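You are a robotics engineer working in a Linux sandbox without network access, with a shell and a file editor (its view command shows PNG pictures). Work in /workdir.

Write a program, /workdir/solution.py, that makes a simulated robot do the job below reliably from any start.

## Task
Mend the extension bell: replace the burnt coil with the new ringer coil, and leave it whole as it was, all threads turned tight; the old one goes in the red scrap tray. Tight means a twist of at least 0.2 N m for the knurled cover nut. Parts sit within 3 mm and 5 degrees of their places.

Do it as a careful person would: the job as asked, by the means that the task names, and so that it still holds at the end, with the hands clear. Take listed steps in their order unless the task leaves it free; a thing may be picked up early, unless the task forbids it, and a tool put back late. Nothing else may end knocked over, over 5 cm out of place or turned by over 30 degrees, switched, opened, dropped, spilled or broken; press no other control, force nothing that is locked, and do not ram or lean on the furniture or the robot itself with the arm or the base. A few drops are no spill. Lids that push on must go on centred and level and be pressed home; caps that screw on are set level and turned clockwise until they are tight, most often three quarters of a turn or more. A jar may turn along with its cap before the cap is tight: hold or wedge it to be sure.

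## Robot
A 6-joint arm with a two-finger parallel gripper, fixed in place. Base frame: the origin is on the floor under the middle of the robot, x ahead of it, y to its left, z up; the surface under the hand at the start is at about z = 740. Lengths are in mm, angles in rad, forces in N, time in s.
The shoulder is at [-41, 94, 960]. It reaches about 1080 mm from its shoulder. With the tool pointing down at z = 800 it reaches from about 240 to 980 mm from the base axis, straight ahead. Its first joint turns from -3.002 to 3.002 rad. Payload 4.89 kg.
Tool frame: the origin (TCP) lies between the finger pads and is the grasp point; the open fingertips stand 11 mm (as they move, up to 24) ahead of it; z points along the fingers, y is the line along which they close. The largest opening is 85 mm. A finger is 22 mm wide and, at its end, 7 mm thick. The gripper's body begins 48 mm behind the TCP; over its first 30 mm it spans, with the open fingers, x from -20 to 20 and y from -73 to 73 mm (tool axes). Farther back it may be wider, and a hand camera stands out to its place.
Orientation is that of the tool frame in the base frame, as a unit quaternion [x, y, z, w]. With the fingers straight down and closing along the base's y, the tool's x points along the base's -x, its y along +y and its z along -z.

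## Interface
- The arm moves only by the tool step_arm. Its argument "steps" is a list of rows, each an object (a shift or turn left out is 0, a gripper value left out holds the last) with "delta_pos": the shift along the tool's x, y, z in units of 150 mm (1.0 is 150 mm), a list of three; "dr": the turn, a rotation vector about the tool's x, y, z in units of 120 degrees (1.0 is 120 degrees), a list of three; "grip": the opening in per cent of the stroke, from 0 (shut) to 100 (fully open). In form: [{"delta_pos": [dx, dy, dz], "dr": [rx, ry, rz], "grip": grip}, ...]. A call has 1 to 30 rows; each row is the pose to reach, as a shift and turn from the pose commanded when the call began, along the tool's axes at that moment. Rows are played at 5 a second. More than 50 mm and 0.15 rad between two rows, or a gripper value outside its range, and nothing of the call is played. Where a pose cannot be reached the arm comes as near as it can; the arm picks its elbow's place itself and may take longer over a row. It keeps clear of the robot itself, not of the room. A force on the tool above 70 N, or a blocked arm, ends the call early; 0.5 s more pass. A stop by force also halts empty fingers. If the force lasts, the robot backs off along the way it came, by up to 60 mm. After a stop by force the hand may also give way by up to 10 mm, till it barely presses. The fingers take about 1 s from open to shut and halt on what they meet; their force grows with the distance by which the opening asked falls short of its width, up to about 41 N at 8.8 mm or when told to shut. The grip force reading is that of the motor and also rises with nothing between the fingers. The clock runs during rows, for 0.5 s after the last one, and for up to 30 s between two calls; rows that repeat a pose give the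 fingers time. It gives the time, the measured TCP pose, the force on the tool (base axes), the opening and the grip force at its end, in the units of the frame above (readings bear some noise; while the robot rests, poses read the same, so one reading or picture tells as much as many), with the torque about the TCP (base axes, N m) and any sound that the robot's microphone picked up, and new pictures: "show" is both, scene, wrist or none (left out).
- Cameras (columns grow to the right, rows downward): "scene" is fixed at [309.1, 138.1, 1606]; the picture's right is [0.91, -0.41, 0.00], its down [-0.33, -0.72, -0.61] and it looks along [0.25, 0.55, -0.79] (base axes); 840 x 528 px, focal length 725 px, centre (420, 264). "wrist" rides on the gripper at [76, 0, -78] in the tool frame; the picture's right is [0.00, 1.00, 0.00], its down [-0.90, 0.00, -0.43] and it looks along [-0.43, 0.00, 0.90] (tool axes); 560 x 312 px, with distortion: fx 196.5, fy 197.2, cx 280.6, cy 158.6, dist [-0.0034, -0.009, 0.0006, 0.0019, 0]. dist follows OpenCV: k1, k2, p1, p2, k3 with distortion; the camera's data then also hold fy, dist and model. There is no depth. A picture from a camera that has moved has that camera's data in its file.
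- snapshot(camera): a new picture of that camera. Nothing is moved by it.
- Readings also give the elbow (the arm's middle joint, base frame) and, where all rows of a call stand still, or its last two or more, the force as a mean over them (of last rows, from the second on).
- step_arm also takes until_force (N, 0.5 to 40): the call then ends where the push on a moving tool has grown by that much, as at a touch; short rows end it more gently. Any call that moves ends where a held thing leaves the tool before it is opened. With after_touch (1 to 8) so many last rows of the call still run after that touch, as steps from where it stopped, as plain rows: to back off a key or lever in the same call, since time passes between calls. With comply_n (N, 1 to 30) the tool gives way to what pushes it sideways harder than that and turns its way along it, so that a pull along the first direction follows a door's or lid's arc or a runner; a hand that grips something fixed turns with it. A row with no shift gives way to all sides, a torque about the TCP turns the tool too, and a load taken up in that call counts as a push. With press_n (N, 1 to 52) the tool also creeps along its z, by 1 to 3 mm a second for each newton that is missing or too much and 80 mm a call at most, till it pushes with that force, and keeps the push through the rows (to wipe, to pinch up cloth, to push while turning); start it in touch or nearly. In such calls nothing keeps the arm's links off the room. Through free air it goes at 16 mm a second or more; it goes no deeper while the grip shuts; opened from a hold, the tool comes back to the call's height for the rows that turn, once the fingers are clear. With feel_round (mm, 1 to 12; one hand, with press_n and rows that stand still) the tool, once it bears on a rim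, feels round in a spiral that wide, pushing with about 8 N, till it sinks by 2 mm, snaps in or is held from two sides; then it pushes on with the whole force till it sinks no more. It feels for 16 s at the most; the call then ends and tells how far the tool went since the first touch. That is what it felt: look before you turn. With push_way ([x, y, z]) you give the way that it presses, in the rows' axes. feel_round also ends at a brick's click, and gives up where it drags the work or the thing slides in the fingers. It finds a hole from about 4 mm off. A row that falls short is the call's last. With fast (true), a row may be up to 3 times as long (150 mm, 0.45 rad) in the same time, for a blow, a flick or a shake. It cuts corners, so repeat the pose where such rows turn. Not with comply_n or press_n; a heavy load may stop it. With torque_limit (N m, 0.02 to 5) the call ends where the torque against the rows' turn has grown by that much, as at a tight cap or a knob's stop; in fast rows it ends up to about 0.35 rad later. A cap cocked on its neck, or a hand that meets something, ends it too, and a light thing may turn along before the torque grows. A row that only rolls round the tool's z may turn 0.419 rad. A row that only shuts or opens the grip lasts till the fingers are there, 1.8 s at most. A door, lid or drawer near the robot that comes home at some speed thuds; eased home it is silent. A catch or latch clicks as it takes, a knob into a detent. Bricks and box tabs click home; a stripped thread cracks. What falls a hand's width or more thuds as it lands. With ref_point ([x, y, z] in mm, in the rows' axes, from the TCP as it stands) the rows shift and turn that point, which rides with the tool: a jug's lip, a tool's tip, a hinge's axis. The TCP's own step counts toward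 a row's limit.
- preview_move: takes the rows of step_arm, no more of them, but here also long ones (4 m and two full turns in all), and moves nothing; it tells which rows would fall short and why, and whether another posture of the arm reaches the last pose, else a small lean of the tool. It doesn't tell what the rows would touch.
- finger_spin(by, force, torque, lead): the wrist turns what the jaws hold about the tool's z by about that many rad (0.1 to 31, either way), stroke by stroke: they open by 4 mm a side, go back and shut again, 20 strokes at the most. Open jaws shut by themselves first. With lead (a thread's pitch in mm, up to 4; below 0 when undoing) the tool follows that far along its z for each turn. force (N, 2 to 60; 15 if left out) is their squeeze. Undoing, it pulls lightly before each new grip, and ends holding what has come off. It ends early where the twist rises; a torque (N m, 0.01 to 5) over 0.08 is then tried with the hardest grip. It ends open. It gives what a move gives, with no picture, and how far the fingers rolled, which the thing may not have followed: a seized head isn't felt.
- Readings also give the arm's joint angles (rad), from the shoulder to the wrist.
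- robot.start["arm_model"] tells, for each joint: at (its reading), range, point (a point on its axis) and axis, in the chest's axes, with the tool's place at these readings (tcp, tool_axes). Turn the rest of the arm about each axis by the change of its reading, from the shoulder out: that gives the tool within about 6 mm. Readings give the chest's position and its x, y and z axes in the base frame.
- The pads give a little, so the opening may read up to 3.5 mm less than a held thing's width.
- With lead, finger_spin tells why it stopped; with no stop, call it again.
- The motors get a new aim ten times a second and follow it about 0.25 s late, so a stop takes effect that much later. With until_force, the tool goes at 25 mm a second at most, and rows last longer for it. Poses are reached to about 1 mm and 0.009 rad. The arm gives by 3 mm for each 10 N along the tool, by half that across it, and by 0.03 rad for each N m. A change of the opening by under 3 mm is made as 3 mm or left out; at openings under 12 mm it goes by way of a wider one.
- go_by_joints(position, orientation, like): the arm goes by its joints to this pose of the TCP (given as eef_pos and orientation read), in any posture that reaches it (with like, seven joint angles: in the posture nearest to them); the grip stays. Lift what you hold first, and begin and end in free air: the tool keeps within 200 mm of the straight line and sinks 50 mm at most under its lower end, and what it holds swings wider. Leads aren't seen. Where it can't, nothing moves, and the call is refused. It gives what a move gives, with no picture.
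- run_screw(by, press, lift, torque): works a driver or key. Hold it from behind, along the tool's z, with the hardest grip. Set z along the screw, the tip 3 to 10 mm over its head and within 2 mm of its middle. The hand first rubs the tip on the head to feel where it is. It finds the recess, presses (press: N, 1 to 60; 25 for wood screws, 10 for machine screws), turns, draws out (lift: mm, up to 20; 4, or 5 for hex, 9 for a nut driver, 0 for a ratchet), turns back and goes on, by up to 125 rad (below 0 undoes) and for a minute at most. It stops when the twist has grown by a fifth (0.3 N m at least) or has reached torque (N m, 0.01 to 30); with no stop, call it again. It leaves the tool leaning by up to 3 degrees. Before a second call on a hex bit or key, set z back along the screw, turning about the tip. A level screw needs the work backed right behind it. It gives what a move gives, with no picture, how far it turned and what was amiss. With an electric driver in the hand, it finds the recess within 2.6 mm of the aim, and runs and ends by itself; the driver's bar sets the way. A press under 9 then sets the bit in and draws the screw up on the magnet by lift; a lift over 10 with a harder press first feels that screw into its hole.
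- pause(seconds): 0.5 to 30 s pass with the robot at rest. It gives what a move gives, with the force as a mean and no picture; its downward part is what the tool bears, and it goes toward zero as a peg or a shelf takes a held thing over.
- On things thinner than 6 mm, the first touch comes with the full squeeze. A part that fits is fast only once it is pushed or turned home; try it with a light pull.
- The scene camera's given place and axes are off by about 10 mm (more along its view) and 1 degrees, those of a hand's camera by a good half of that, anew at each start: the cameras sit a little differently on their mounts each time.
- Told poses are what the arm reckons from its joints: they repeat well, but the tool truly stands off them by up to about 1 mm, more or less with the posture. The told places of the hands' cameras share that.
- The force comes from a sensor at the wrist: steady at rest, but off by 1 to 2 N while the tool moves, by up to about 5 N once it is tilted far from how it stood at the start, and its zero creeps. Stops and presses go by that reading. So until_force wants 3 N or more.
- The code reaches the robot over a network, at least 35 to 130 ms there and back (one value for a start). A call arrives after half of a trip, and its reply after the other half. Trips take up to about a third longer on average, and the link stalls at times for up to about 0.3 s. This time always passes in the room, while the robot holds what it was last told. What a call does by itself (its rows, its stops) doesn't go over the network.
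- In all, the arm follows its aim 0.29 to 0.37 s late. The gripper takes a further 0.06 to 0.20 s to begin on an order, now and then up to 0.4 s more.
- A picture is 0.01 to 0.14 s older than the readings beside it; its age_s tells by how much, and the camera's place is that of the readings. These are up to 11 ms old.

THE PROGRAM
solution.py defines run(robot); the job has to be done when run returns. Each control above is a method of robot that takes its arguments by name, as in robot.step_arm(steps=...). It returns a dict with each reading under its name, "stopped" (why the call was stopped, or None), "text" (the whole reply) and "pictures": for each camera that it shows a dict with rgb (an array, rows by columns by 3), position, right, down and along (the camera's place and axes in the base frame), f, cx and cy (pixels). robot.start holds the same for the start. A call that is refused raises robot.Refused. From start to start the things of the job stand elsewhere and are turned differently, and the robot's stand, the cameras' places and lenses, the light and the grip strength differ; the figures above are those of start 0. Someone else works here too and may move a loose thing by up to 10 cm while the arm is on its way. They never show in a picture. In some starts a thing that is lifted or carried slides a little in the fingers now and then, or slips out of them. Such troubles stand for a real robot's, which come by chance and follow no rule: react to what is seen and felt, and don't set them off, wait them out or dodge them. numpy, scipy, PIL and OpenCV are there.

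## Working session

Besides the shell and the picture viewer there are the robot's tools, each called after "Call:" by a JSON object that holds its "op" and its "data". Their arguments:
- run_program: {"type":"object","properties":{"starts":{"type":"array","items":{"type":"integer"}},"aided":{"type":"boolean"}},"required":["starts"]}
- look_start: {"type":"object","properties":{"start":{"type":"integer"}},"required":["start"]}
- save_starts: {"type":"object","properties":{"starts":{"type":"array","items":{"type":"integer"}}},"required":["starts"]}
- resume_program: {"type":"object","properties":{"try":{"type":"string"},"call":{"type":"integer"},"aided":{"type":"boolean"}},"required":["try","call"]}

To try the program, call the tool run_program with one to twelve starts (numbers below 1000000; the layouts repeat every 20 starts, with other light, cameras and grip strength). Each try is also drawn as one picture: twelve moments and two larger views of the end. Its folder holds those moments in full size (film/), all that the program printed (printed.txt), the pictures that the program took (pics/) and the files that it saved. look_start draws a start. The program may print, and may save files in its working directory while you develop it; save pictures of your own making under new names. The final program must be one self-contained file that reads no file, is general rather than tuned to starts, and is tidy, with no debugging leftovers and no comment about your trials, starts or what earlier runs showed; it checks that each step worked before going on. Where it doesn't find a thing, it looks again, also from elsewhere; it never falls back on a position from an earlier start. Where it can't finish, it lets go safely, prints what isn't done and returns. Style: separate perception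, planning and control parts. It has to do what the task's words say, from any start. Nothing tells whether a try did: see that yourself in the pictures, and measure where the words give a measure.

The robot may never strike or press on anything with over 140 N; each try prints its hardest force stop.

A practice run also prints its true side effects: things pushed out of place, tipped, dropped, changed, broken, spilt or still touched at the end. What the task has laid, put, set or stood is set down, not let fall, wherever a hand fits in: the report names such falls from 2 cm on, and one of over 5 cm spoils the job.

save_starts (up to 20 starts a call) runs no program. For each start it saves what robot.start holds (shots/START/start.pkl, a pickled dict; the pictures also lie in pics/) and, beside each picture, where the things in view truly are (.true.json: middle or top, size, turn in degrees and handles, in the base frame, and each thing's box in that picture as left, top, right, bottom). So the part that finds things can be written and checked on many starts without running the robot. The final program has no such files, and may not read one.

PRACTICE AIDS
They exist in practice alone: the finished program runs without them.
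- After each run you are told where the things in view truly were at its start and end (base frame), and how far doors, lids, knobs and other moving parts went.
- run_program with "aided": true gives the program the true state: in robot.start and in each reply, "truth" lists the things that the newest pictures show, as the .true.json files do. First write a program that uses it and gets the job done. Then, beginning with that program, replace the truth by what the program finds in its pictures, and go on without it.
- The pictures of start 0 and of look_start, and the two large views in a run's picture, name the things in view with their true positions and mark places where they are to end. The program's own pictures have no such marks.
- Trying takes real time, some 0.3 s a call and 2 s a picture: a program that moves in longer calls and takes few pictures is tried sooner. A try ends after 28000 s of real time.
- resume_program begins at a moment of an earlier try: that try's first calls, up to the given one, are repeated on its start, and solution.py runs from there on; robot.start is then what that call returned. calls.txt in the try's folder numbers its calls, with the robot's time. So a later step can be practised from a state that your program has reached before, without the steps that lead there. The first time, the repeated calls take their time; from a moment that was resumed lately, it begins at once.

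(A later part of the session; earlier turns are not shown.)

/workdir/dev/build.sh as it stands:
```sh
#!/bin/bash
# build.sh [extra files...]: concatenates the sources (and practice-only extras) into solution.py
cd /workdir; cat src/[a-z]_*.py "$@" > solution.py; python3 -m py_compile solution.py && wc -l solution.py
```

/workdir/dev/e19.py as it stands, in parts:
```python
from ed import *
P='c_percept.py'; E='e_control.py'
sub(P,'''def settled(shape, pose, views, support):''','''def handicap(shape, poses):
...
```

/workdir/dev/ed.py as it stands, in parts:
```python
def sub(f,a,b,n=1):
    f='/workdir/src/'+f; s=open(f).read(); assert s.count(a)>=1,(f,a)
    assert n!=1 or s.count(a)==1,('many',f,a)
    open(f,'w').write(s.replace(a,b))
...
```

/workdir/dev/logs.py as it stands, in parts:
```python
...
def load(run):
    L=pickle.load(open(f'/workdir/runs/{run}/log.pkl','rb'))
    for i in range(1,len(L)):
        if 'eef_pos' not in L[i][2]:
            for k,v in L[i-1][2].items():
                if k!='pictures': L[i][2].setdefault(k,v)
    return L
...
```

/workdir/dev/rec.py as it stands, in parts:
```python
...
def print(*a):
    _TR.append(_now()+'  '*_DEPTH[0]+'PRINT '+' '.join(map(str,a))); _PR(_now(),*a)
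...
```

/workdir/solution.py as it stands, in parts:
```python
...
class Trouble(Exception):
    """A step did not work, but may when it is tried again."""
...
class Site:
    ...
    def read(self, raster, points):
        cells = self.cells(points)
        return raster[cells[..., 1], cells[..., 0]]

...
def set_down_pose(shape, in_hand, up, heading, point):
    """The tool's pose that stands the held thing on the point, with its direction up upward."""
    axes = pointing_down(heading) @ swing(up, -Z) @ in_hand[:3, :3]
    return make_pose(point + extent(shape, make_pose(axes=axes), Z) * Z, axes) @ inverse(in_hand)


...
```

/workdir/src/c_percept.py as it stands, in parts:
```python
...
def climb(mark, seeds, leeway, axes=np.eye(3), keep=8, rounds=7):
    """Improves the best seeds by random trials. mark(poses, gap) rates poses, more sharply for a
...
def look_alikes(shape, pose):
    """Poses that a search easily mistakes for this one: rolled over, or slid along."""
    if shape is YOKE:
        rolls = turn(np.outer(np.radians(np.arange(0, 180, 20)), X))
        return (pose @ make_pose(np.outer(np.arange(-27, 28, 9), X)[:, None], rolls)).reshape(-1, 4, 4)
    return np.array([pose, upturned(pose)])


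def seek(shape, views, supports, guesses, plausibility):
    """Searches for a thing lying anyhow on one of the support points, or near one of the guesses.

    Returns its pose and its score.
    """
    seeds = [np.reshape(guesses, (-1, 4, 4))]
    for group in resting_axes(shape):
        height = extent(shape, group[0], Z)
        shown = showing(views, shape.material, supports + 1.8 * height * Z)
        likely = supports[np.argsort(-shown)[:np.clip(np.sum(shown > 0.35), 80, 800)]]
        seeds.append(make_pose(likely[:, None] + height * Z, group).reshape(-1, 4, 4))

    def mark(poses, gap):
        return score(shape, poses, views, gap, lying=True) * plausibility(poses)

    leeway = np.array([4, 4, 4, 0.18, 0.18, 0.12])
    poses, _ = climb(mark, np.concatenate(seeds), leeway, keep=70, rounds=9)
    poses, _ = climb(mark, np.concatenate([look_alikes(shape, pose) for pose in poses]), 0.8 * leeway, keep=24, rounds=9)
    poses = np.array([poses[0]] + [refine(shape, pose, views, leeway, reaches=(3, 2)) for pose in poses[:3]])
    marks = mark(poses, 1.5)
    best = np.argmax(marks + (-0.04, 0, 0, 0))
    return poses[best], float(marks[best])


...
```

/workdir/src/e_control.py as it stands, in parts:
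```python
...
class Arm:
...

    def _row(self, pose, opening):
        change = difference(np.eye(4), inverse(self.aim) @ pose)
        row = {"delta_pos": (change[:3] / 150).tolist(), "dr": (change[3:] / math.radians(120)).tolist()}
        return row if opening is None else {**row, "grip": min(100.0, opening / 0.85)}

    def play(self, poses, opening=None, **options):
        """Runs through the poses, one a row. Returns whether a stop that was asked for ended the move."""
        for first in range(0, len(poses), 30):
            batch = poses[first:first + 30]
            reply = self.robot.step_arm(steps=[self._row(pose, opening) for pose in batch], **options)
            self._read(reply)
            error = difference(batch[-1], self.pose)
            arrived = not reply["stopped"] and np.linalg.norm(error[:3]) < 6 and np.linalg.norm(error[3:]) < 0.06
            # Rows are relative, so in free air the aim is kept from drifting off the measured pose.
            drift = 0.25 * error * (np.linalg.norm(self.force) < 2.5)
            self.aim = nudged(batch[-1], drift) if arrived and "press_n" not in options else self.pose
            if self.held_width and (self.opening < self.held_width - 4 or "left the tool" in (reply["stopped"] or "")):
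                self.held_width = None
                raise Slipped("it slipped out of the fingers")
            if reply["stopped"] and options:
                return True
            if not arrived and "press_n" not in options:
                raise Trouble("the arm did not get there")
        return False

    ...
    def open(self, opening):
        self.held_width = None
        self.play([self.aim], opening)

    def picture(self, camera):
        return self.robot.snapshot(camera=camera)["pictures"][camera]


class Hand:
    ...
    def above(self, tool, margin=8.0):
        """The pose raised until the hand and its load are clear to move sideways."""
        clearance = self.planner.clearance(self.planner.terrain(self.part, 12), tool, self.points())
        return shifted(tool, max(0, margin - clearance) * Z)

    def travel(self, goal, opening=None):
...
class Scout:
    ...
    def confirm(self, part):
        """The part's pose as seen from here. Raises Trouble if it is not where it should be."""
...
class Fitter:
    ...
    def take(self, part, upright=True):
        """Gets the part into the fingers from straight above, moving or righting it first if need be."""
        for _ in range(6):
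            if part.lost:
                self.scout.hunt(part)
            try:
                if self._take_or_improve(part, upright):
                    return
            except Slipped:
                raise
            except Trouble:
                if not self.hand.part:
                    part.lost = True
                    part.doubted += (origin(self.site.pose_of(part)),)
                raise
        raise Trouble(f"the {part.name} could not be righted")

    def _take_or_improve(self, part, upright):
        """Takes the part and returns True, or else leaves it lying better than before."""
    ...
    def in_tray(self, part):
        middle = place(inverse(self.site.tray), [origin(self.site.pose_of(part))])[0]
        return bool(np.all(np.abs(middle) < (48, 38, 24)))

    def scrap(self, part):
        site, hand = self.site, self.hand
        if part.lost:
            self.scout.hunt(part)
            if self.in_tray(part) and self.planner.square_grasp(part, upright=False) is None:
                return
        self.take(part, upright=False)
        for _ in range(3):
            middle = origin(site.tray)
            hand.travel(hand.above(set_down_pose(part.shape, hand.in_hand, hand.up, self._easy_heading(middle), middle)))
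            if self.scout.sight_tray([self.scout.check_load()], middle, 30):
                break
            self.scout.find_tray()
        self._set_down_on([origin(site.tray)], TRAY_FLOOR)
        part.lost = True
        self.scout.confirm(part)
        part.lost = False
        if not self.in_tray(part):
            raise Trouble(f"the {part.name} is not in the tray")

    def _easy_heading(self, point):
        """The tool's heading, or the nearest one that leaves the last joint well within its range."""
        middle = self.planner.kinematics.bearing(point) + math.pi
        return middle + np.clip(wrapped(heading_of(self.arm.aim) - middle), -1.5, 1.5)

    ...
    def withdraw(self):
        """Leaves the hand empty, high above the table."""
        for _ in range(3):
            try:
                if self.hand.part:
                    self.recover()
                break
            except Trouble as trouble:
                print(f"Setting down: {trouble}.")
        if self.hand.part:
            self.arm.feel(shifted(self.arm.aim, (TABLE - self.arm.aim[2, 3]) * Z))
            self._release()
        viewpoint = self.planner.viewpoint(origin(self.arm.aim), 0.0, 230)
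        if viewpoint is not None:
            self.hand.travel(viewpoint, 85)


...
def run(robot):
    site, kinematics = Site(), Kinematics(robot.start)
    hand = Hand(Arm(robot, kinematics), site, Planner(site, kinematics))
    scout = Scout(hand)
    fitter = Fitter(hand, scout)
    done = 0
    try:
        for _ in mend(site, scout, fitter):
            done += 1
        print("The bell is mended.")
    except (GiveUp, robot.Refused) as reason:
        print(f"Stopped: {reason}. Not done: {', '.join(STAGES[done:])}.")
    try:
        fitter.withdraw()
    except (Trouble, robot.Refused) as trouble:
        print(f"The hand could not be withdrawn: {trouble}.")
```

```bash
cd /workdir/dev; cat > e20.py <<'EOF'
from ed import *
P='c_percept.py'; E='e_control.py'
sub(P,'''    poses, _ = climb(mark, np.concatenate([look_alikes(shape, pose) for pose in poses]), 0.8 * leeway, keep=24, rounds=9)
''','''    rivals = np.concatenate([look_alikes(shape, pose) for pose in poses])
    poses, _ = climb(mark, rivals, 0.8 * leeway, keep=24, rounds=9)
''')
sub(E,'''            hand.travel(hand.above(set_down_pose(part.shape, hand.in_hand, hand.up, self._easy_heading(middle), middle)))
''','''            standing = set_down_pose(part.shape, hand.in_hand, hand.up, self._easy_heading(middle), middle)
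            hand.travel(hand.above(standing))
''')
sub(E,'''        part.lost = True
        self.scout.confirm(part)
        part.lost = False
        if not self.in_tray(part):
            raise Trouble(f"the {part.name} is not in the tray")
''','''        part.lost = True  # until it has been seen there
        self.scout.confirm(part)
        if not self.in_tray(part):
            raise Trouble(f"the {part.name} is not in the tray")
        part.lost = False
''')
sub(E,'''    def _row(self, pose, opening):''','''    def _call(self, control, **arguments):
        try:
            return control(**arguments)
        except self.robot.Refused as refusal:
            raise Trouble(f"the robot refused: {refusal}") from refusal

    def _row(self, pose, opening):''')
sub(E,'''self.robot.step_arm(steps=[self._row(pose, opening) for pose in batch], **options)''','''self._call(self.robot.step_arm, steps=[self._row(pose, opening) for pose in batch], **options)''')
sub(E,'''self.robot.snapshot(camera=camera)["pictures"][camera]''','''self._call(self.robot.snapshot, camera=camera)["pictures"][camera]''')
sub(E,'''    except (GiveUp, robot.Refused) as reason:
''','''    except Exception as reason:  # whatever it is, the hand still has to let go safely
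''')
sub(E,'''    except (Trouble, robot.Refused) as trouble:
''','''    except Trouble as trouble:
''')
EOF
python e20.py; cd ..; dev/build.sh; cat > dev/lint.py <<'EOF'
import ast,re,collections
s=open('/workdir/solution.py').read(); t=ast.parse(s)
words=collections.Counter(re.findall(r'[A-Za-z_]\w*',s))
defs=set()
for n in ast.walk(t):
    if isinstance(n,(ast.FunctionDef,ast.ClassDef)): defs.add(n.name)
    if isinstance(n,ast.Name) and isinstance(n.ctx,ast.Store): defs.add(n.id)
    if isinstance(n,ast.Attribute) and isinstance(n.ctx,ast.Store): defs.add(n.attr)
    if isinstance(n,ast.alias): defs.add(n.asname or n.name)
print('once:',[d for d in defs if words[d]<2])
loads={n.attr for n in ast.walk(t) if isinstance(n,ast.Attribute) and isinstance(n.ctx,ast.Load)}
print('attrs never read:',{n.attr for n in ast.walk(t) if isinstance(n,ast.Attribute) and isinstance(n.ctx,ast.Store)}-loads)
for f in ast.walk(t):
    if isinstance(f,ast.FunctionDef):
        ld={n.id for n in ast.walk(f) if isinstance(n,ast.Name) and isinstance(n.ctx,ast.Load)}
        st={n.id for n in ast.walk(f) if isinstance(n,ast.Name) and isinstance(n.ctx,ast.Store)}|{a.arg for a in f.args.args}
        u=st-ld-{'_','self'}
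        if u: print(f.name,u)
print('long:',[i+1 for i,l in enumerate(s.split('\n')) if len(l)>120])
EOF
python dev/lint.py; cat dev/rec.py
```

```text
2074 solution.py
once: ['run']
attrs never read: set()
long: []


# ---- practice-only recorder and tracer ----
import pickle as _pk, time as _tm, traceback as _tb
_LOG=[]; _TR=[]; _DEPTH=[0]; _PR=print; _OBJ={}
def _now():
    return f"c{len(_LOG)-1:4d} t{next((l[2]['t'] for l in _LOG[::-1] if 't' in l[2]),0):6.1f} "
def print(*a):
    _TR.append(_now()+'  '*_DEPTH[0]+'PRINT '+' '.join(map(str,a))); _PR(_now(),*a)
def _fmt(x):
    if isinstance(x,np.ndarray) and x.shape==(4,4):
        return f"<{x[0,3]:.1f} {x[1,3]:.1f} {x[2,3]:.1f} h{math.degrees(heading_of(x)):.1f} t{math.degrees(math.acos(np.clip(x[2,2],-1,1))):.1f}>"
    if isinstance(x,np.ndarray): return str(np.round(x,2)) if x.size<8 else f'[{x.shape}]'
    if isinstance(x,Part): return x.name
    if isinstance(x,Shape): return x.material+str(int(x.size[0]))
    if isinstance(x,Grasp): return f'G(w{x.width:.0f} o{x.opening:.0f} c{x.cost:.2f} {_fmt(x.in_hand)} up{_fmt(x.up)})'
    if isinstance(x,View): return f'v{getattr(x,"_n","")}'
    if isinstance(x,dict): return 'bell' if x is BELL_PATTERN else 'tray' if x is TRAY_PATTERN else '{}'
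    if isinstance(x,(tuple,list)): return '('+','.join(map(_fmt,x))+')' if len(x)<10 else f'({len(x)})'
    if isinstance(x,(float,np.floating)): return f'{x:.2f}'
    if isinstance(x,(int,bool,str,np.bool_,np.integer)) or x is None: return str(x)
    return ''
def _trace(owner,name,leaf=False,nargs=9):
    f=owner[name] if isinstance(owner,dict) else getattr(owner,name)
    def g(*a,**k):
        head=_now()+'  '*_DEPTH[0]+name+' '+' '.join(map(_fmt,a[:nargs])); i=len(_TR); _TR.append(head); _DEPTH[0]+=1; t0=_tm.process_time()
        try: r=f(*a,**k)
        except Exception as e:
            _TR[i]+=f' !! {type(e).__name__} {e}'; raise
        finally: _DEPTH[0]-=1
        dt=_tm.process_time()-t0
        if name in('locate','seek'): _OBJ.setdefault('found',[]).append((_fmt(a[0]),r[0],r[1],[v._n for v in a[2 if name=='locate' else 1]]))
        _TR[i]+=(' -> '+_fmt(r) if r is not None else '')+(f' [{dt:.1f}s]' if dt>1.5 and leaf else ''); return r
    if isinstance(owner,dict): owner[name]=g
    else: setattr(owner,name,g)
for _n in('locate',): _trace(globals(),_n,True,3)
for _n in('seek',): _trace(globals(),_n,True,2)
for _n in('seek_pattern','seek_standing','calibrate','right_way_up','settled'): _trace(globals(),_n,True)
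for _n in('square_grasp','regrasp','fitting_turn','dragging'): _trace(Planner,_n,True)
for _n in('_look_closely','survey','track_bell','find_bell_again','find_tray','tell_coils_apart','hunt','confirm','check_load'): _trace(Scout,_n)
for _n in [n for n in vars(Fitter) if callable(getattr(Fitter,n)) and n not in('__init__','_easy_heading','in_tray','_set_down_on')]: _trace(Fitter,_n)
for _n in('feel','feel_for_hole','grip'): _trace(Arm,_n)
_vi=View.__init__
def _vinit(s,*a):
    _vi(s,*a); s._n=len(_LOG)-1
View.__init__=_vinit
_ss=Scout._seek
def _sseek(s,part,views,centre,reach,ro=()):
    import copy
    _OBJ.setdefault('seeks',[]).append(dict(name=part.name,views=[v._n for v in views],centre=centre,reach=reach,bell=s.site.bell,tray=s.site.tray,parts=[(p.name,p.seat,p.pose,p.lost,p.doubted) for p in s.site.parts]))
    return _ss(s,part,views,centre,reach,ro)
Scout._seek=_sseek
_si=Scout.__init__
def _sinit(s,*a):
    _si(s,*a); _OBJ['scout']=s
Scout.__init__=_sinit
class _Rec:
    def __init__(s,robot):
        s._r=robot; s.start=robot.start; s.Refused=robot.Refused; _LOG.append(('start',{},robot.start))
    def __getattr__(s,name):
        f=getattr(s._r,name)
        def g(**kw):
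            if '_meddle' in globals(): return _meddle(s._r,name,kw)
            rep=f(**kw); _LOG.append((name,kw,rep)); return rep
        return g
_run=run
def run(robot):
    try: _run(_Rec(robot))
    except Exception:
        _TR.append(_tb.format_exc()); _PR(_tb.format_exc()[-900:])
    finally:
        open('log.pkl','wb').write(_pk.dumps(_LOG)); open('trace.txt','w').write('\n'.join(_TR)+'\n')
        sc=_OBJ['scout']; open('state.pkl','wb').write(_pk.dumps(dict(seeks=_OBJ.get('seeks',[]),drops=_OBJ.get('drops',[]),found=_OBJ.get('found',[]),mount=sc.mount.error,bell=sc.site.bell,tray=sc.site.tray,foreign=sc.site.foreign.astype(np.uint16),bare=sc.site.bare,corner=sc.site.corner)))
```

```bash
cd /workdir; dev/build.sh dev/rec.py dev/meddle.py
```

```text
2169 solution.py
```

Call:
{"op": "run_program", "data": {"starts": [110,111,112,113,114,116,117,119], "aided": true}}

```text
start 110: the program ran to its end; ended at 947 s after 499 calls; force stops 0; side effects: none; picture: runs/026_start110/film.png
truly, at the start (base frame, mm): bell base middle [670.0, 525.0, 777.0], turned -106.0 degrees; ringer coil middle [705.0, 704.0, 756.0], turned -13.0 degrees; coil cover middle [630.0, 536.0, 777.0], turned -106.0 degrees; knurled cover nut middle [630.0, 536.0, 810.0], turned -106.0 degrees; red scrap tray top [735.0, 285.0, 744.0], turned -93.0 degrees
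truly, at the end (base frame, mm): bell base middle [669.0, 525.0, 777.0], turned -106.0 degrees; coil cover middle [631.0, 537.0, 777.0], turned -106.0 degrees; knurled cover nut middle [630.0, 536.0, 810.0], turned 91.0 degrees; burnt coil middle [736.0, 283.0, 760.0], turned -107.0 degrees; red scrap tray top [735.0, 285.0, 744.0], turned -93.0 degrees; bell leaflet middle [908.0, 595.0, 873.0], turned -84.0 degrees; scrap tray middle [735.0, 285.0, 752.0], turned -93.0 degrees
c 498 t 942.7  The bell is mended.

start 111: the program ran to its end; ended at 819 s after 414 calls; force stops 0; side effects: none; picture: runs/026_start111/film.png
truly, at the start (base frame, mm): bell base middle [401.0, -428.0, 777.0], turned -83.0 degrees; ringer coil middle [738.0, -400.0, 756.0], turned 80.0 degrees; coil cover middle [361.0, -434.0, 777.0], turned -83.0 degrees; knurled cover nut middle [360.0, -434.0, 810.0], turned -83.0 degrees; red scrap tray top [332.0, -707.0, 744.0], turned -138.0 degrees
truly, at the end (base frame, mm): bell base middle [401.0, -428.0, 777.0], turned -83.0 degrees; coil cover middle [361.0, -434.0, 777.0], turned -83.0 degrees; knurled cover nut middle [361.0, -434.0, 810.0], turned -167.0 degrees; burnt coil middle [330.0, -705.0, 760.0], turned -81.0 degrees; red scrap tray top [332.0, -707.0, 744.0], turned -138.0 degrees; scrap tray middle [332.0, -707.0, 752.0], turned -138.0 degrees; bell leaflet middle [583.0, -692.0, 873.0], turned -136.0 degrees
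c 413 t 813.8  The bell is mended.

start 112: the program ran to its end; ended at 1015 s after 494 calls; force stops 0; side effects: none; picture: runs/026_start112/film.png
truly, at the start (base frame, mm): bell base middle [446.0, 493.0, 777.0], turned -51.0 degrees; ringer coil middle [675.0, 474.0, 756.0], turned 72.0 degrees; coil cover middle [414.0, 467.0, 777.0], turned -51.0 degrees; knurled cover nut middle [414.0, 467.0, 810.0], turned -51.0 degrees; red scrap tray top [635.0, 235.0, 744.0], turned -93.0 degrees; case cover middle [585.0, -30.0, 778.0], turned -88.0 degrees; scrap tray middle [635.0, 235.0, 752.0], turned -93.0 degrees
truly, at the end (base frame, mm): bell base middle [446.0, 492.0, 777.0], turned -51.0 degrees; coil cover middle [414.0, 466.0, 777.0], turned -50.0 degrees; knurled cover nut middle [414.0, 466.0, 810.0], turned -5.0 degrees; burnt coil middle [634.0, 233.0, 760.0], turned -51.0 degrees; red scrap tray top [635.0, 235.0, 744.0], turned -93.0 degrees; scrap tray middle [635.0, 235.0, 752.0], turned -93.0 degrees
c 493 t1009.9  The bell is mended.

start 113: the program ran to its end; ended at 1643 s after 735 calls; force stops 0; side effects: none; picture: runs/026_start113/film.png
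truly, at the start (base frame, mm): bell base middle [567.0, 620.0, 777.0], turned -44.0 degrees; ringer coil middle [570.0, 811.0, 756.0], turned -107.0 degrees; coil cover middle [538.0, 591.0, 777.0], turned -44.0 degrees; knurled cover nut middle [538.0, 591.0, 810.0], turned -44.0 degrees; red scrap tray top [735.0, 335.0, 744.0], turned -93.0 degrees
truly, at the end (base frame, mm): bell base middle [567.0, 620.0, 777.0], turned -44.0 degrees; coil cover middle [538.0, 591.0, 777.0], turned -44.0 degrees; knurled cover nut middle [538.0, 591.0, 810.0], turned 55.0 degrees; burnt coil middle [735.0, 335.0, 758.0], turned -50.0 degrees; red scrap tray top [735.0, 335.0, 744.0], turned -93.0 degrees; scrap tray middle [735.0, 335.0, 752.0], turned -93.0 degrees; bell leaflet middle [926.0, 526.0, 873.0], turned -92.0 degrees
c 734 t1638.5  The bell is mended.

start 114: the program ran to its end; ended at 1168 s after 547 calls; force stops 0; side effects: none; picture: runs/026_start114/film.png
truly, at the start (base frame, mm): bell base middle [521.0, 458.0, 777.0], turned -125.0 degrees; ringer coil middle [362.0, 663.0, 756.0], turned -30.0 degrees; coil cover middle [487.0, 482.0, 777.0], turned -125.0 degrees; knurled cover nut middle [487.0, 482.0, 810.0], turned -125.0 degrees; red scrap tray top [635.0, 235.0, 744.0], turned -93.0 degrees
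truly, at the end (base frame, mm): bell base middle [521.0, 458.0, 777.0], turned -125.0 degrees; coil cover middle [487.0, 482.0, 777.0], turned -125.0 degrees; knurled cover nut middle [487.0, 482.0, 810.0], turned -108.0 degrees; burnt coil middle [637.0, 236.0, 760.0], turned -133.0 degrees; red scrap tray top [635.0, 235.0, 744.0], turned -93.0 degrees; bell leaflet middle [806.0, 544.0, 873.0], turned -75.0 degrees; scrap tray middle [635.0, 235.0, 752.0], turned -93.0 degrees
c 546 t1163.3  The bell is mended.

start 116: the program ran to its end; ended at 1517 s after 653 calls; force stops 0; side effects: none; picture: runs/026_start116/film.png
truly, at the start (base frame, mm): bell base middle [567.0, 500.0, 777.0], turned -130.0 degrees; ringer coil middle [669.0, 705.0, 756.0], turned -23.0 degrees; coil cover middle [535.0, 527.0, 777.0], turned -130.0 degrees; knurled cover nut middle [535.0, 527.0, 810.0], turned -130.0 degrees; red scrap tray top [635.0, 285.0, 744.0], turned -93.0 degrees
truly, at the end (base frame, mm): bell base middle [566.0, 500.0, 777.0], turned -130.0 degrees; coil cover middle [535.0, 527.0, 777.0], turned -129.0 degrees; knurled cover nut middle [535.0, 527.0, 810.0], turned -108.0 degrees; burnt coil middle [635.0, 285.0, 760.0], turned -130.0 degrees; red scrap tray top [635.0, 285.0, 744.0], turned -93.0 degrees; scrap tray middle [635.0, 285.0, 752.0], turned -93.0 degrees; bell leaflet middle [847.0, 614.0, 873.0], turned -82.0 degrees
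c 652 t1512.3  The bell is mended.

start 117: the program ran to its end; ended at 902 s after 448 calls; force stops 0; side effects: none; picture: runs/026_start117/film.png
truly, at the start (base frame, mm): bell base middle [420.0, 705.0, 777.0], turned -81.0 degrees; ringer coil middle [555.0, 622.0, 756.0], turned 39.0 degrees; coil cover middle [379.0, 699.0, 777.0], turned -81.0 degrees; knurled cover nut middle [379.0, 699.0, 810.0], turned -81.0 degrees; red scrap tray top [635.0, 435.0, 744.0], turned -93.0 degrees; case cover middle [585.0, 170.0, 778.0], turned -88.0 degrees; scrap tray middle [635.0, 435.0, 752.0], turned -93.0 degrees
truly, at the end (base frame, mm): bell base middle [420.0, 705.0, 777.0], turned -81.0 degrees; coil cover middle [379.0, 699.0, 777.0], turned -81.0 degrees; knurled cover nut middle [379.0, 699.0, 810.0], turned -100.0 degrees; burnt coil middle [634.0, 434.0, 760.0], turned -81.0 degrees; red scrap tray top [635.0, 435.0, 744.0], turned -93.0 degrees; scrap tray middle [635.0, 435.0, 752.0], turned -93.0 degrees
c 447 t 897.6  The bell is mended.

start 119: the program ran to its end; ended at 768 s after 398 calls; force stops 0; side effects: none; picture: runs/026_start119/film.png
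truly, at the start (base frame, mm): bell base middle [509.0, -278.0, 777.0], turned -38.0 degrees; ringer coil middle [615.0, -15.0, 756.0], turned -2.0 degrees; coil cover middle [484.0, -311.0, 777.0], turned -38.0 degrees; knurled cover nut middle [484.0, -311.0, 810.0], turned -38.0 degrees; red scrap tray top [785.0, -415.0, 744.0], turned -93.0 degrees; scrap tray middle [785.0, -415.0, 752.0], turned -93.0 degrees
truly, at the end (base frame, mm): bell base middle [509.0, -278.0, 777.0], turned -38.0 degrees; coil cover middle [484.0, -311.0, 777.0], turned -38.0 degrees; knurled cover nut middle [484.0, -311.0, 810.0], turned -24.0 degrees; burnt coil middle [785.0, -414.0, 760.0], turned -17.0 degrees; red scrap tray top [785.0, -415.0, 744.0], turned -93.0 degrees; scrap tray middle [785.0, -415.0, 752.0], turned -93.0 degrees
c 397 t 763.0  The bell is mended.
```

```bash
cd /workdir; for d in runs/026_*; do echo "$d drops=$(python3 -c "
import pickle,sys
print([n.split()[-1] if n!='burnt coil' else 'burnt' for n,_ in pickle.load(open('$d/state.pkl','rb'))['drops']])")"; grep -o 'PRINT.*' $d/trace.txt | sed 's/PRINT //; s/Trouble: //' | sort | uniq -c | tr '\n' ';' | tr -s ' '; echo; done; cat dev/res.py | head -30; tail -5 runs/026_start113/printed.txt
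```

```text
runs/026_start110 drops=['nut', 'bar', 'coil', 'coil', 'nut']
 1 The bell is mended.; 1 The nut is tight at 0.39 N m.; 6 it slipped out of the fingers.;
runs/026_start111 drops=['nut', 'nut', 'bar', 'burnt', 'burnt', 'bar']
 1 The bell is mended.; 1 The nut is tight at 0.36 N m.; 6 it slipped out of the fingers.; 1 the yoke bar is not where it was.;
runs/026_start112 drops=['nut', 'bar', 'bar', 'nut']
 1 The bell is mended.; 1 The nut is tight at 0.38 N m.; 5 it slipped out of the fingers.; 2 the fingers met something on their way to the yoke bar.;
runs/026_start113 drops=['burnt', 'burnt', 'coil', 'coil', 'bar', 'cover', 'cover', 'nut', 'nut']
 1 The bell is mended.; 1 The nut is tight at 0.35 N m.; 12 it slipped out of the fingers.; 1 the burnt coil has been moved.;
runs/026_start114 drops=['nut', 'coil', 'bar', 'bar', 'cover', 'nut']
 1 The bell is mended.; 1 The nut is tight at 0.37 N m.; 7 it slipped out of the fingers.; 2 the fingers met something on their way to the yoke bar.; 1 the new coil is not where it was.;
runs/026_start116 drops=['bar', 'cover', 'cover', 'nut', 'nut']
 1 The bell is mended.; 1 The nut is tight at 0.38 N m.; 8 it slipped out of the fingers.; 2 the coil cover has been moved.; 1 the coil cover is not where it was.;
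runs/026_start117 drops=['cover', 'cover', 'nut']
 1 The bell is mended.; 1 The nut is tight at 0.38 N m.; 3 it slipped out of the fingers.; 1 the coil cover has been moved.;
runs/026_start119 drops=['nut', 'bar', 'burnt', 'burnt', 'nut']
 1 The bell is mended.; 1 The nut is tight at 0.42 N m.; 5 it slipped out of the fingers.;
"""res.py PATTERN: summary of runs from logs (aided truth)"""
from tl import *
import re
for r in runs(*sys.argv[1:]):
    T=open(f'/workdir/runs/{r}/trace.txt').read()
    marks={}
    for sh,m in re.findall(r'locate (\w+) [^\n]*,([\d.]+)\)',T): marks.setdefault(sh,[]).append(float(m))
    L=load(r); F=max(np.linalg.norm(x[2]['force']) for x in L)
    print(r,'feel',T.count('feel_for_hole'),'hunt',T.count(' hunt '),'regr',T.count(' regrasp '),'Fmax %.0f'%F,{k:(min(v),round(float(np.median(v)),2)) for k,v in marks.items()})
c 734 t1638.5  The bell is mended.
```

```bash
cd /workdir; grep -l 'find_bell_again' runs/*/trace.txt | tr '\n' ' '; df -h . | tail -1; dev/build.sh dev/rec.py
```

```text
runs/010_start0/trace.txt runs/012_start24/trace.txt /dev/vda        252G   11G   71G  14% /
2147 solution.py
```

Call:
{"op": "run_program", "data": {"starts": [210,211,212,213,214,215,216,217,218,219,220,221], "aided": false}}

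```text
start 210: the program ran to its end; ended at 532 s after 302 calls; force stops 0; side effects: none; picture: runs/027_start210/film.png
truly, at the start (base frame, mm): bell base middle [670.0, 525.0, 777.0], turned -106.0 degrees; ringer coil middle [705.0, 704.0, 756.0], turned -13.0 degrees; coil cover middle [630.0, 536.0, 777.0], turned -106.0 degrees; knurled cover nut middle [630.0, 536.0, 810.0], turned -106.0 degrees; red scrap tray top [735.0, 285.0, 744.0], turned -93.0 degrees; case cover middle [685.0, 20.0, 778.0], turned -88.0 degrees
truly, at the end (base frame, mm): bell base middle [670.0, 525.0, 777.0], turned -106.0 degrees; coil cover middle [630.0, 536.0, 777.0], turned -106.0 degrees; knurled cover nut middle [630.0, 536.0, 810.0], turned -131.0 degrees; burnt coil middle [735.0, 284.0, 760.0], turned -107.0 degrees; red scrap tray top [735.0, 285.0, 744.0], turned -93.0 degrees; bell leaflet middle [908.0, 595.0, 873.0], turned -84.0 degrees; scrap tray middle [735.0, 285.0, 752.0], turned -93.0 degrees
c 202 t 340.5  Trouble: the cover nut is not where it was.
c 301 t 527.3  The nut is tight at 0.41 N m.
c 301 t 527.3  The bell is mended.

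start 211: the program ran to its end; ended at 491 s after 276 calls; force stops 0; side effects: none; picture: runs/027_start211/film.png
truly, at the start (base frame, mm): bell base middle [401.0, -428.0, 777.0], turned -83.0 degrees; ringer coil middle [738.0, -400.0, 756.0], turned 80.0 degrees; coil cover middle [361.0, -434.0, 777.0], turned -83.0 degrees; knurled cover nut middle [360.0, -434.0, 810.0], turned -83.0 degrees; red scrap tray top [332.0, -707.0, 744.0], turned -138.0 degrees
truly, at the end (base frame, mm): bell base middle [401.0, -428.0, 777.0], turned -83.0 degrees; coil cover middle [360.0, -433.0, 777.0], turned -83.0 degrees; knurled cover nut middle [360.0, -434.0, 810.0], turned 68.0 degrees; burnt coil middle [330.0, -705.0, 760.0], turned -82.0 degrees; red scrap tray top [332.0, -707.0, 744.0], turned -138.0 degrees; scrap tray middle [332.0, -707.0, 752.0], turned -138.0 degrees; bell leaflet middle [583.0, -692.0, 873.0], turned -136.0 degrees
c 275 t 485.9  The nut is tight at 0.37 N m.
c 275 t 485.9  The bell is mended.

start 212: the program ran to its end; ended at 519 s after 299 calls; force stops 0; side effects: none; picture: runs/027_start212/film.png
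truly, at the start (base frame, mm): bell base middle [446.0, 492.0, 777.0], turned -51.0 degrees; ringer coil middle [675.0, 474.0, 756.0], turned 72.0 degrees; coil cover middle [414.0, 467.0, 777.0], turned -51.0 degrees; knurled cover nut middle [414.0, 467.0, 810.0], turned -51.0 degrees; red scrap tray top [635.0, 235.0, 744.0], turned -93.0 degrees; scrap tray middle [635.0, 235.0, 752.0], turned -93.0 degrees; case cover middle [585.0, -30.0, 778.0], turned -88.0 degrees
truly, at the end (base frame, mm): bell base middle [446.0, 492.0, 777.0], turned -51.0 degrees; coil cover middle [414.0, 466.0, 777.0], turned -51.0 degrees; knurled cover nut middle [414.0, 466.0, 810.0], turned -78.0 degrees; burnt coil middle [634.0, 233.0, 760.0], turned -51.0 degrees; red scrap tray top [635.0, 235.0, 744.0], turned -93.0 degrees; scrap tray middle [635.0, 235.0, 752.0], turned -93.0 degrees
c 166 t 275.1  Trouble: it slipped out of the fingers.
c 298 t 514.7  The nut is tight at 0.37 N m.
c 298 t 514.7  The bell is mended.

start 213: the program ran to its end; ended at 509 s after 288 calls; force stops 0; side effects: none; picture: runs/027_start213/film.png
truly, at the start (base frame, mm): bell base middle [567.0, 620.0, 777.0], turned -44.0 degrees; ringer coil middle [570.0, 812.0, 756.0], turned -107.0 degrees; coil cover middle [538.0, 591.0, 777.0], turned -44.0 degrees; knurled cover nut middle [538.0, 591.0, 810.0], turned -44.0 degrees; red scrap tray top [735.0, 335.0, 744.0], turned -93.0 degrees; scrap tray middle [735.0, 335.0, 752.0], turned -93.0 degrees
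truly, at the end (base frame, mm): bell base middle [567.0, 620.0, 777.0], turned -44.0 degrees; coil cover middle [538.0, 591.0, 777.0], turned -44.0 degrees; knurled cover nut middle [538.0, 591.0, 810.0], turned 140.0 degrees; burnt coil middle [732.0, 335.0, 760.0], turned -44.0 degrees; red scrap tray top [735.0, 335.0, 744.0], turned -93.0 degrees; scrap tray middle [735.0, 335.0, 752.0], turned -93.0 degrees; bell leaflet middle [926.0, 527.0, 873.0], turned -92.0 degrees
c 287 t 504.3  The nut is tight at 0.39 N m.
c 287 t 504.3  The bell is mended.

start 214: the program ran to its end; ended at 508 s after 276 calls; force stops 0; side effects: none; picture: runs/027_start214/film.png
truly, at the start (base frame, mm): bell base middle [521.0, 458.0, 777.0], turned -125.0 degrees; ringer coil middle [362.0, 663.0, 756.0], turned -30.0 degrees; coil cover middle [487.0, 482.0, 777.0], turned -125.0 degrees; knurled cover nut middle [487.0, 482.0, 810.0], turned -125.0 degrees; red scrap tray top [635.0, 235.0, 744.0], turned -93.0 degrees; scrap tray middle [635.0, 235.0, 752.0], turned -93.0 degrees
truly, at the end (base frame, mm): bell base middle [521.0, 458.0, 777.0], turned -125.0 degrees; coil cover middle [487.0, 482.0, 777.0], turned -125.0 degrees; knurled cover nut middle [487.0, 482.0, 810.0], turned -132.0 degrees; burnt coil middle [634.0, 235.0, 760.0], turned -126.0 degrees; red scrap tray top [635.0, 235.0, 744.0], turned -93.0 degrees; bell leaflet middle [806.0, 544.0, 873.0], turned -75.0 degrees; scrap tray middle [635.0, 235.0, 752.0], turned -93.0 degrees
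c 275 t 502.7  The nut is tight at 0.34 N m.
c 275 t 502.7  The bell is mended.

start 215: the program ran to its end; ended at 583 s after 312 calls; force stops 0; side effects: none; picture: runs/027_start215/film.png
truly, at the start (base frame, mm): bell base middle [508.0, 222.0, 777.0], turned -86.0 degrees; ringer coil middle [491.0, 495.0, 756.0], turned 146.0 degrees; coil cover middle [467.0, 220.0, 777.0], turned -86.0 degrees; knurled cover nut middle [467.0, 220.0, 810.0], turned -86.0 degrees; red scrap tray top [735.0, 135.0, 744.0], turned -93.0 degrees; case cover middle [685.0, -130.0, 778.0], turned -88.0 degrees; scrap tray middle [735.0, 135.0, 752.0], turned -93.0 degrees
truly, at the end (base frame, mm): bell base middle [508.0, 222.0, 777.0], turned -86.0 degrees; coil cover middle [466.0, 220.0, 777.0], turned -86.0 degrees; knurled cover nut middle [467.0, 220.0, 810.0], turned -99.0 degrees; burnt coil middle [735.0, 134.0, 760.0], turned -87.0 degrees; red scrap tray top [735.0, 135.0, 744.0], turned -93.0 degrees; scrap tray middle [735.0, 135.0, 752.0], turned -93.0 degrees
c 147 t 254.5  Trouble: the new coil is not where it was.
c 211 t 382.4  Trouble: it slipped out of the fingers.
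c 311 t 578.7  The nut is tight at 0.34 N m.
c 311 t 578.7  The bell is mended.

start 216: the program ran to its end; ended at 559 s after 307 calls; force stops 0; side effects: none; picture: runs/027_start216/film.png
truly, at the start (base frame, mm): bell base middle [567.0, 500.0, 777.0], turned -130.0 degrees; ringer coil middle [669.0, 704.0, 756.0], turned -23.0 degrees; coil cover middle [535.0, 526.0, 777.0], turned -130.0 degrees; knurled cover nut middle [535.0, 526.0, 810.0], turned -130.0 degrees; red scrap tray top [635.0, 285.0, 744.0], turned -93.0 degrees
truly, at the end (base frame, mm): bell base middle [566.0, 500.0, 777.0], turned -130.0 degrees; coil cover middle [535.0, 526.0, 777.0], turned -130.0 degrees; knurled cover nut middle [535.0, 526.0, 810.0], turned -159.0 degrees; burnt coil middle [634.0, 285.0, 760.0], turned -130.0 degrees; red scrap tray top [635.0, 285.0, 744.0], turned -93.0 degrees; scrap tray middle [635.0, 285.0, 752.0], turned -93.0 degrees; bell leaflet middle [848.0, 613.0, 873.0], turned -82.0 degrees
c 178 t 313.7  Trouble: the yoke bar has been moved.
c 306 t 554.4  The nut is tight at 0.44 N m.
c 306 t 554.4  The bell is mended.

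start 217: the program ran to its end; ended at 491 s after 275 calls; force stops 0; side effects: none; picture: runs/027_start217/film.png
truly, at the start (base frame, mm): bell base middle [420.0, 705.0, 777.0], turned -81.0 degrees; ringer coil middle [555.0, 622.0, 756.0], turned 39.0 degrees; coil cover middle [379.0, 699.0, 777.0], turned -81.0 degrees; knurled cover nut middle [379.0, 699.0, 810.0], turned -81.0 degrees; red scrap tray top [635.0, 435.0, 744.0], turned -93.0 degrees
truly, at the end (base frame, mm): bell base middle [420.0, 705.0, 777.0], turned -81.0 degrees; coil cover middle [379.0, 698.0, 777.0], turned -80.0 degrees; knurled cover nut middle [379.0, 698.0, 810.0], turned -107.0 degrees; burnt coil middle [635.0, 434.0, 760.0], turned -81.0 degrees; red scrap tray top [635.0, 435.0, 744.0], turned -93.0 degrees; scrap tray middle [635.0, 435.0, 752.0], turned -93.0 degrees
c 274 t 486.5  The nut is tight at 0.42 N m.
c 274 t 486.5  The bell is mended.

start 218: the program ran to its end; ended at 580 s after 310 calls; force stops 0; side effects: none; picture: runs/027_start218/film.png
truly, at the start (base frame, mm): bell base middle [630.0, -29.0, 777.0], turned -48.0 degrees; ringer coil middle [641.0, 202.0, 756.0], turned -1.0 degrees; coil cover middle [600.0, -56.0, 777.0], turned -48.0 degrees; knurled cover nut middle [600.0, -56.0, 810.0], turned -48.0 degrees; red scrap tray top [685.0, -315.0, 744.0], turned -93.0 degrees; case cover middle [635.0, -580.0, 778.0], turned -88.0 degrees; scrap tray middle [685.0, -315.0, 752.0], turned -93.0 degrees
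truly, at the end (base frame, mm): bell base middle [630.0, -29.0, 777.0], turned -48.0 degrees; coil cover middle [599.0, -57.0, 777.0], turned -48.0 degrees; knurled cover nut middle [600.0, -56.0, 810.0], turned 81.0 degrees; burnt coil middle [685.0, -315.0, 760.0], turned -48.0 degrees; red scrap tray top [685.0, -315.0, 744.0], turned -93.0 degrees; bell leaflet middle [879.0, 39.0, 873.0], turned -93.0 degrees; scrap tray middle [685.0, -315.0, 752.0], turned -93.0 degrees
c 180 t 315.2  Trouble: it slipped out of the fingers.
c 209 t 380.2  Trouble: the cover nut is not where it was.
c 309 t 575.1  The nut is tight at 0.48 N m.
c 309 t 575.1  The bell is mended.

start 219: the program ran to its end; ended at 504 s after 282 calls; force stops 0; side effects: none; picture: runs/027_start219/film.png
truly, at the start (base frame, mm): bell base middle [509.0, -278.0, 777.0], turned -38.0 degrees; ringer coil middle [615.0, -15.0, 756.0], turned -2.0 degrees; coil cover middle [484.0, -311.0, 777.0], turned -38.0 degrees; knurled cover nut middle [484.0, -311.0, 810.0], turned -38.0 degrees; red scrap tray top [785.0, -415.0, 744.0], turned -93.0 degrees
truly, at the end (base frame, mm): bell base middle [509.0, -278.0, 777.0], turned -38.0 degrees; coil cover middle [484.0, -311.0, 777.0], turned -39.0 degrees; knurled cover nut middle [484.0, -311.0, 810.0], turned -94.0 degrees; burnt coil middle [784.0, -414.0, 760.0], turned -38.0 degrees; red scrap tray top [785.0, -415.0, 744.0], turned -93.0 degrees; scrap tray middle [785.0, -415.0, 752.0], turned -93.0 degrees
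c 281 t 499.5  The nut is tight at 0.39 N m.
c 281 t 499.5  The bell is mended.

start 220: the program ran to its end; ended at 633 s after 330 calls; force stops 0; side effects: none; picture: runs/027_start220/film.png
truly, at the start (base frame, mm): bell base middle [584.0, 681.0, 777.0], turned -130.0 degrees; ringer coil middle [405.0, 729.0, 756.0], turned 148.0 degrees; coil cover middle [552.0, 707.0, 777.0], turned -130.0 degrees; knurled cover nut middle [552.0, 707.0, 810.0], turned -130.0 degrees; red scrap tray top [635.0, 435.0, 744.0], turned -93.0 degrees
truly, at the end (base frame, mm): bell base middle [584.0, 681.0, 777.0], turned -129.0 degrees; coil cover middle [552.0, 708.0, 777.0], turned -130.0 degrees; knurled cover nut middle [552.0, 707.0, 810.0], turned 146.0 degrees; burnt coil middle [635.0, 434.0, 760.0], turned -122.0 degrees; red scrap tray top [635.0, 435.0, 744.0], turned -93.0 degrees; bell leaflet middle [863.0, 638.0, 873.0], turned -91.0 degrees; scrap tray middle [635.0, 435.0, 752.0], turned -93.0 degrees
c 119 t 205.4  Trouble: it slipped out of the fingers.
c 145 t 277.8  Trouble: the arm did not get there.
c 329 t 627.7  The nut is tight at 0.34 N m.
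c 329 t 627.7  The bell is mended.

start 221: the program ran to its end; ended at 524 s after 276 calls; force stops 0; side effects: bell scrap was pushed out of place; picture: runs/027_start221/film.png
truly, at the start (base frame, mm): bell base middle [467.0, 508.0, 777.0], turned -125.0 degrees; ringer coil middle [727.0, 459.0, 756.0], turned 26.0 degrees; coil cover middle [434.0, 532.0, 777.0], turned -125.0 degrees; knurled cover nut middle [434.0, 532.0, 810.0], turned -125.0 degrees; red scrap tray top [685.0, 335.0, 744.0], turned -93.0 degrees; scrap tray middle [685.0, 335.0, 752.0], turned -93.0 degrees
truly, at the end (base frame, mm): bell base middle [467.0, 508.0, 777.0], turned -125.0 degrees; coil cover middle [434.0, 532.0, 777.0], turned -125.0 degrees; knurled cover nut middle [434.0, 532.0, 810.0], turned -151.0 degrees; burnt coil middle [737.0, 320.0, 760.0], turned -121.0 degrees; red scrap tray top [746.0, 314.0, 744.0], turned -98.0 degrees; scrap tray middle [746.0, 314.0, 752.0], turned -98.0 degrees
c 275 t 518.7  The nut is tight at 0.40 N m.
c 275 t 518.7  The bell is mended.
```

```bash
cd /workdir; grep -n -E 'tray|scrap' runs/027_start221/trace.txt | cut -c1-200; sed -n "$(grep -n ' scrap ' runs/027_start221/trace.txt | head -1 | cut -d: -f1),+32p" runs/027_start221/trace.txt | cut -c1-170; cat dev/tr.sh dev/calls.py
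```

```text
7:c  20 t  29.1 find_tray  (v4,v6,v20,v8,v10,v12,v14,v16,v18)
8:c  20 t  29.1   seek_pattern tray (v4,v6,v20,v8,v10,v12,v14,v16,v18) [467.38 508.22 740.  ] 500 -> (<683.5 335.2 740.0 h-92.9 t0.0>,0.86) [2.1s]
84:c 127 t 231.6 scrap  burnt coil
101:c 137 t 253.9   seek_pattern tray (v137) [683.5  335.22 740.  ] 30 -> (<736.9 318.4 740.0 h91.0 t0.0>,0.79)
c 127 t 231.6 scrap  burnt coil
c 127 t 231.6   take  burnt coil
c 127 t 231.6     _take_or_improve  burnt coil False -> True
c 127 t 231.6       square_grasp  burnt coil -> G(w28 o44 c0.25 <-0.0 0.0 19.3 h-7.5 t180.0> up[ 0.  0. -1.])
c 127 t 231.6       _grasp  burnt coil G(w28 o44 c0.25 <-0.0 0.0 19.3 h-7.5 t180.0> up[ 0.  0. -1.])
c 128 t 236.3         confirm  burnt coil -> <418.1 509.5 772.0 h-124.8 t0.0>
c 129 t 236.3           track_bell  (v129) -> True
c 129 t 236.3           locate black28 <418.1 509.5 772.0 h-124.8 t0.0> (v129) -> (<418.4 509.3 772.0 h-124.8 t0.0>,0.79)
c 129 t 236.3           locate black28 <418.1 509.5 772.0 h-124.8 t0.0> (v129) -> (<418.4 509.2 772.0 h-124.8 t0.0>,0.79)
c 130 t 237.9         feel  <418.1 509.5 791.3 h-132.3 t180.0> 5 -> False
c 132 t 241.2         locate black28 <418.1 509.5 772.0 h-124.8 t0.0> (v132) -> (<418.4 509.4 772.0 h-124.8 t0.0>,0.72)
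c 132 t 241.2         grip  28.40 -> True
c 133 t 243.0       _lift 
c 133 t 243.0         feel  <418.0 509.3 857.6 h-132.3 t179.9> 12 -> False
c 136 t 253.9   check_load  -> v137
c 137 t 253.9     locate black28 <683.9 335.5 769.6 h-124.8 t0.7> (v137) -> (<684.2 335.4 769.6 h-124.8 t0.7>,0.32)
c 137 t 253.9     locate black28 <683.9 335.5 769.6 h-124.8 t0.7> (v137) -> (<683.7 334.7 757.5 h-124.8 t1.1>,0.67)
c 137 t 253.9   seek_pattern tray (v137) [683.5  335.22 740.  ] 30 -> (<736.9 318.4 740.0 h91.0 t0.0>,0.79)
c 137 t 253.9   _set_down  <736.8 318.8 791.9 h-132.3 t180.0> 4.00
c 139 t 257.4     feel  <736.8 318.8 783.9 h-132.3 t180.0> -> True
c 140 t 259.5     _release  -> burnt coil
c 142 t 262.4   confirm  burnt coil -> <737.5 319.3 760.0 h-124.8 t0.0>
c 143 t 262.4     locate black28 <737.0 319.2 760.0 h-124.8 t0.0> (v143) -> (<737.5 319.3 760.0 h-124.8 t0.0>,0.78)
c 143 t 262.4     locate black28 <737.0 319.2 760.0 h-124.8 t0.0> (v143) -> (<737.5 319.3 760.0 h-124.8 t0.0>,0.78)
c 143 t 262.4 fit  new coil
c 143 t 262.4   take  new coil
c 143 t 262.4     _take_or_improve  new coil True -> True
c 143 t 262.4       square_grasp  new coil -> G(w28 o44 c0.00 <0.0 -0.0 19.3 h-157.5 t180.0> up[ 0. -0. -1.])
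c 143 t 262.4       _grasp  new coil G(w28 o44 c0.00 <0.0 -0.0 19.3 h-157.5 t180.0> up[ 0. -0. -1.])
c 144 t 265.4         confirm  new coil -> <727.2 458.1 756.0 h-0.0 t0.0>
c 145 t 265.4           locate copper28 <727.8 458.4 756.0 h0.0 t0.0> (v145) -> (<727.2 458.1 756.0 h-0.0 t0.0>,0.81)
c 145 t 265.4           locate copper28 <727.8 458.4 756.0 h0.0 t0.0> (v145) -> (<727.2 458.1 756.0 h-0.0 t0.0>,0.81)
c 146 t 267.3         feel  <727.2 458.1 775.3 h-157.5 t180.0> 5 -> False
#!/bin/bash
# tr.sh RUN from to : trace lines for calls from..to
awk -v a=$2 -v b=$3 '{c=substr($0,2,4)+0; if(c>=a&&c<=b) print}' /workdir/runs/$1/trace.txt | grep -v -e 'track_bell.*True' -e 'grip .*True' -e square_grasp | sed -E 's/ t +[0-9.]+ / /; s/G\([^)]*\)//' | cut -c1-${4:-190}
from tl import *
L=load(sys.argv[1]); names={'ringer coil':'coil','burnt coil':'burnt','coil cover':'cover','yoke bar':'yoke','knurled cover nut':'nut','bell base':'bell'}
want=sys.argv[4].split(',') if len(sys.argv)>4 else []
for c in range(int(sys.argv[2]),min(len(L),int(sys.argv[3])+1)):
    n,kw,r=L[c]; o={k[:5]:v for k,v in kw.items() if k not in('steps','push_way')}
    T=tool(r)
    print(c,n[:4],len(kw.get('steps',[])) or '',o or '',r['eef_pos'],f"h{math.degrees(S.heading_of(T)):.1f} t{180-math.degrees(math.acos(T[2,2].clip(-1,1))):.1f}",'F',r['force'],'M',r['ft_torque'],'w',r['gripper_width'],(r['stopped'] or '')[11:50],r.get('sound',''),[(names[t['name']],t['centre'],t['yaw'],t['tilt']) for t in r.get('truth',[]) if n=='snapshot' and names.get(t['name']) in want] or '')
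```

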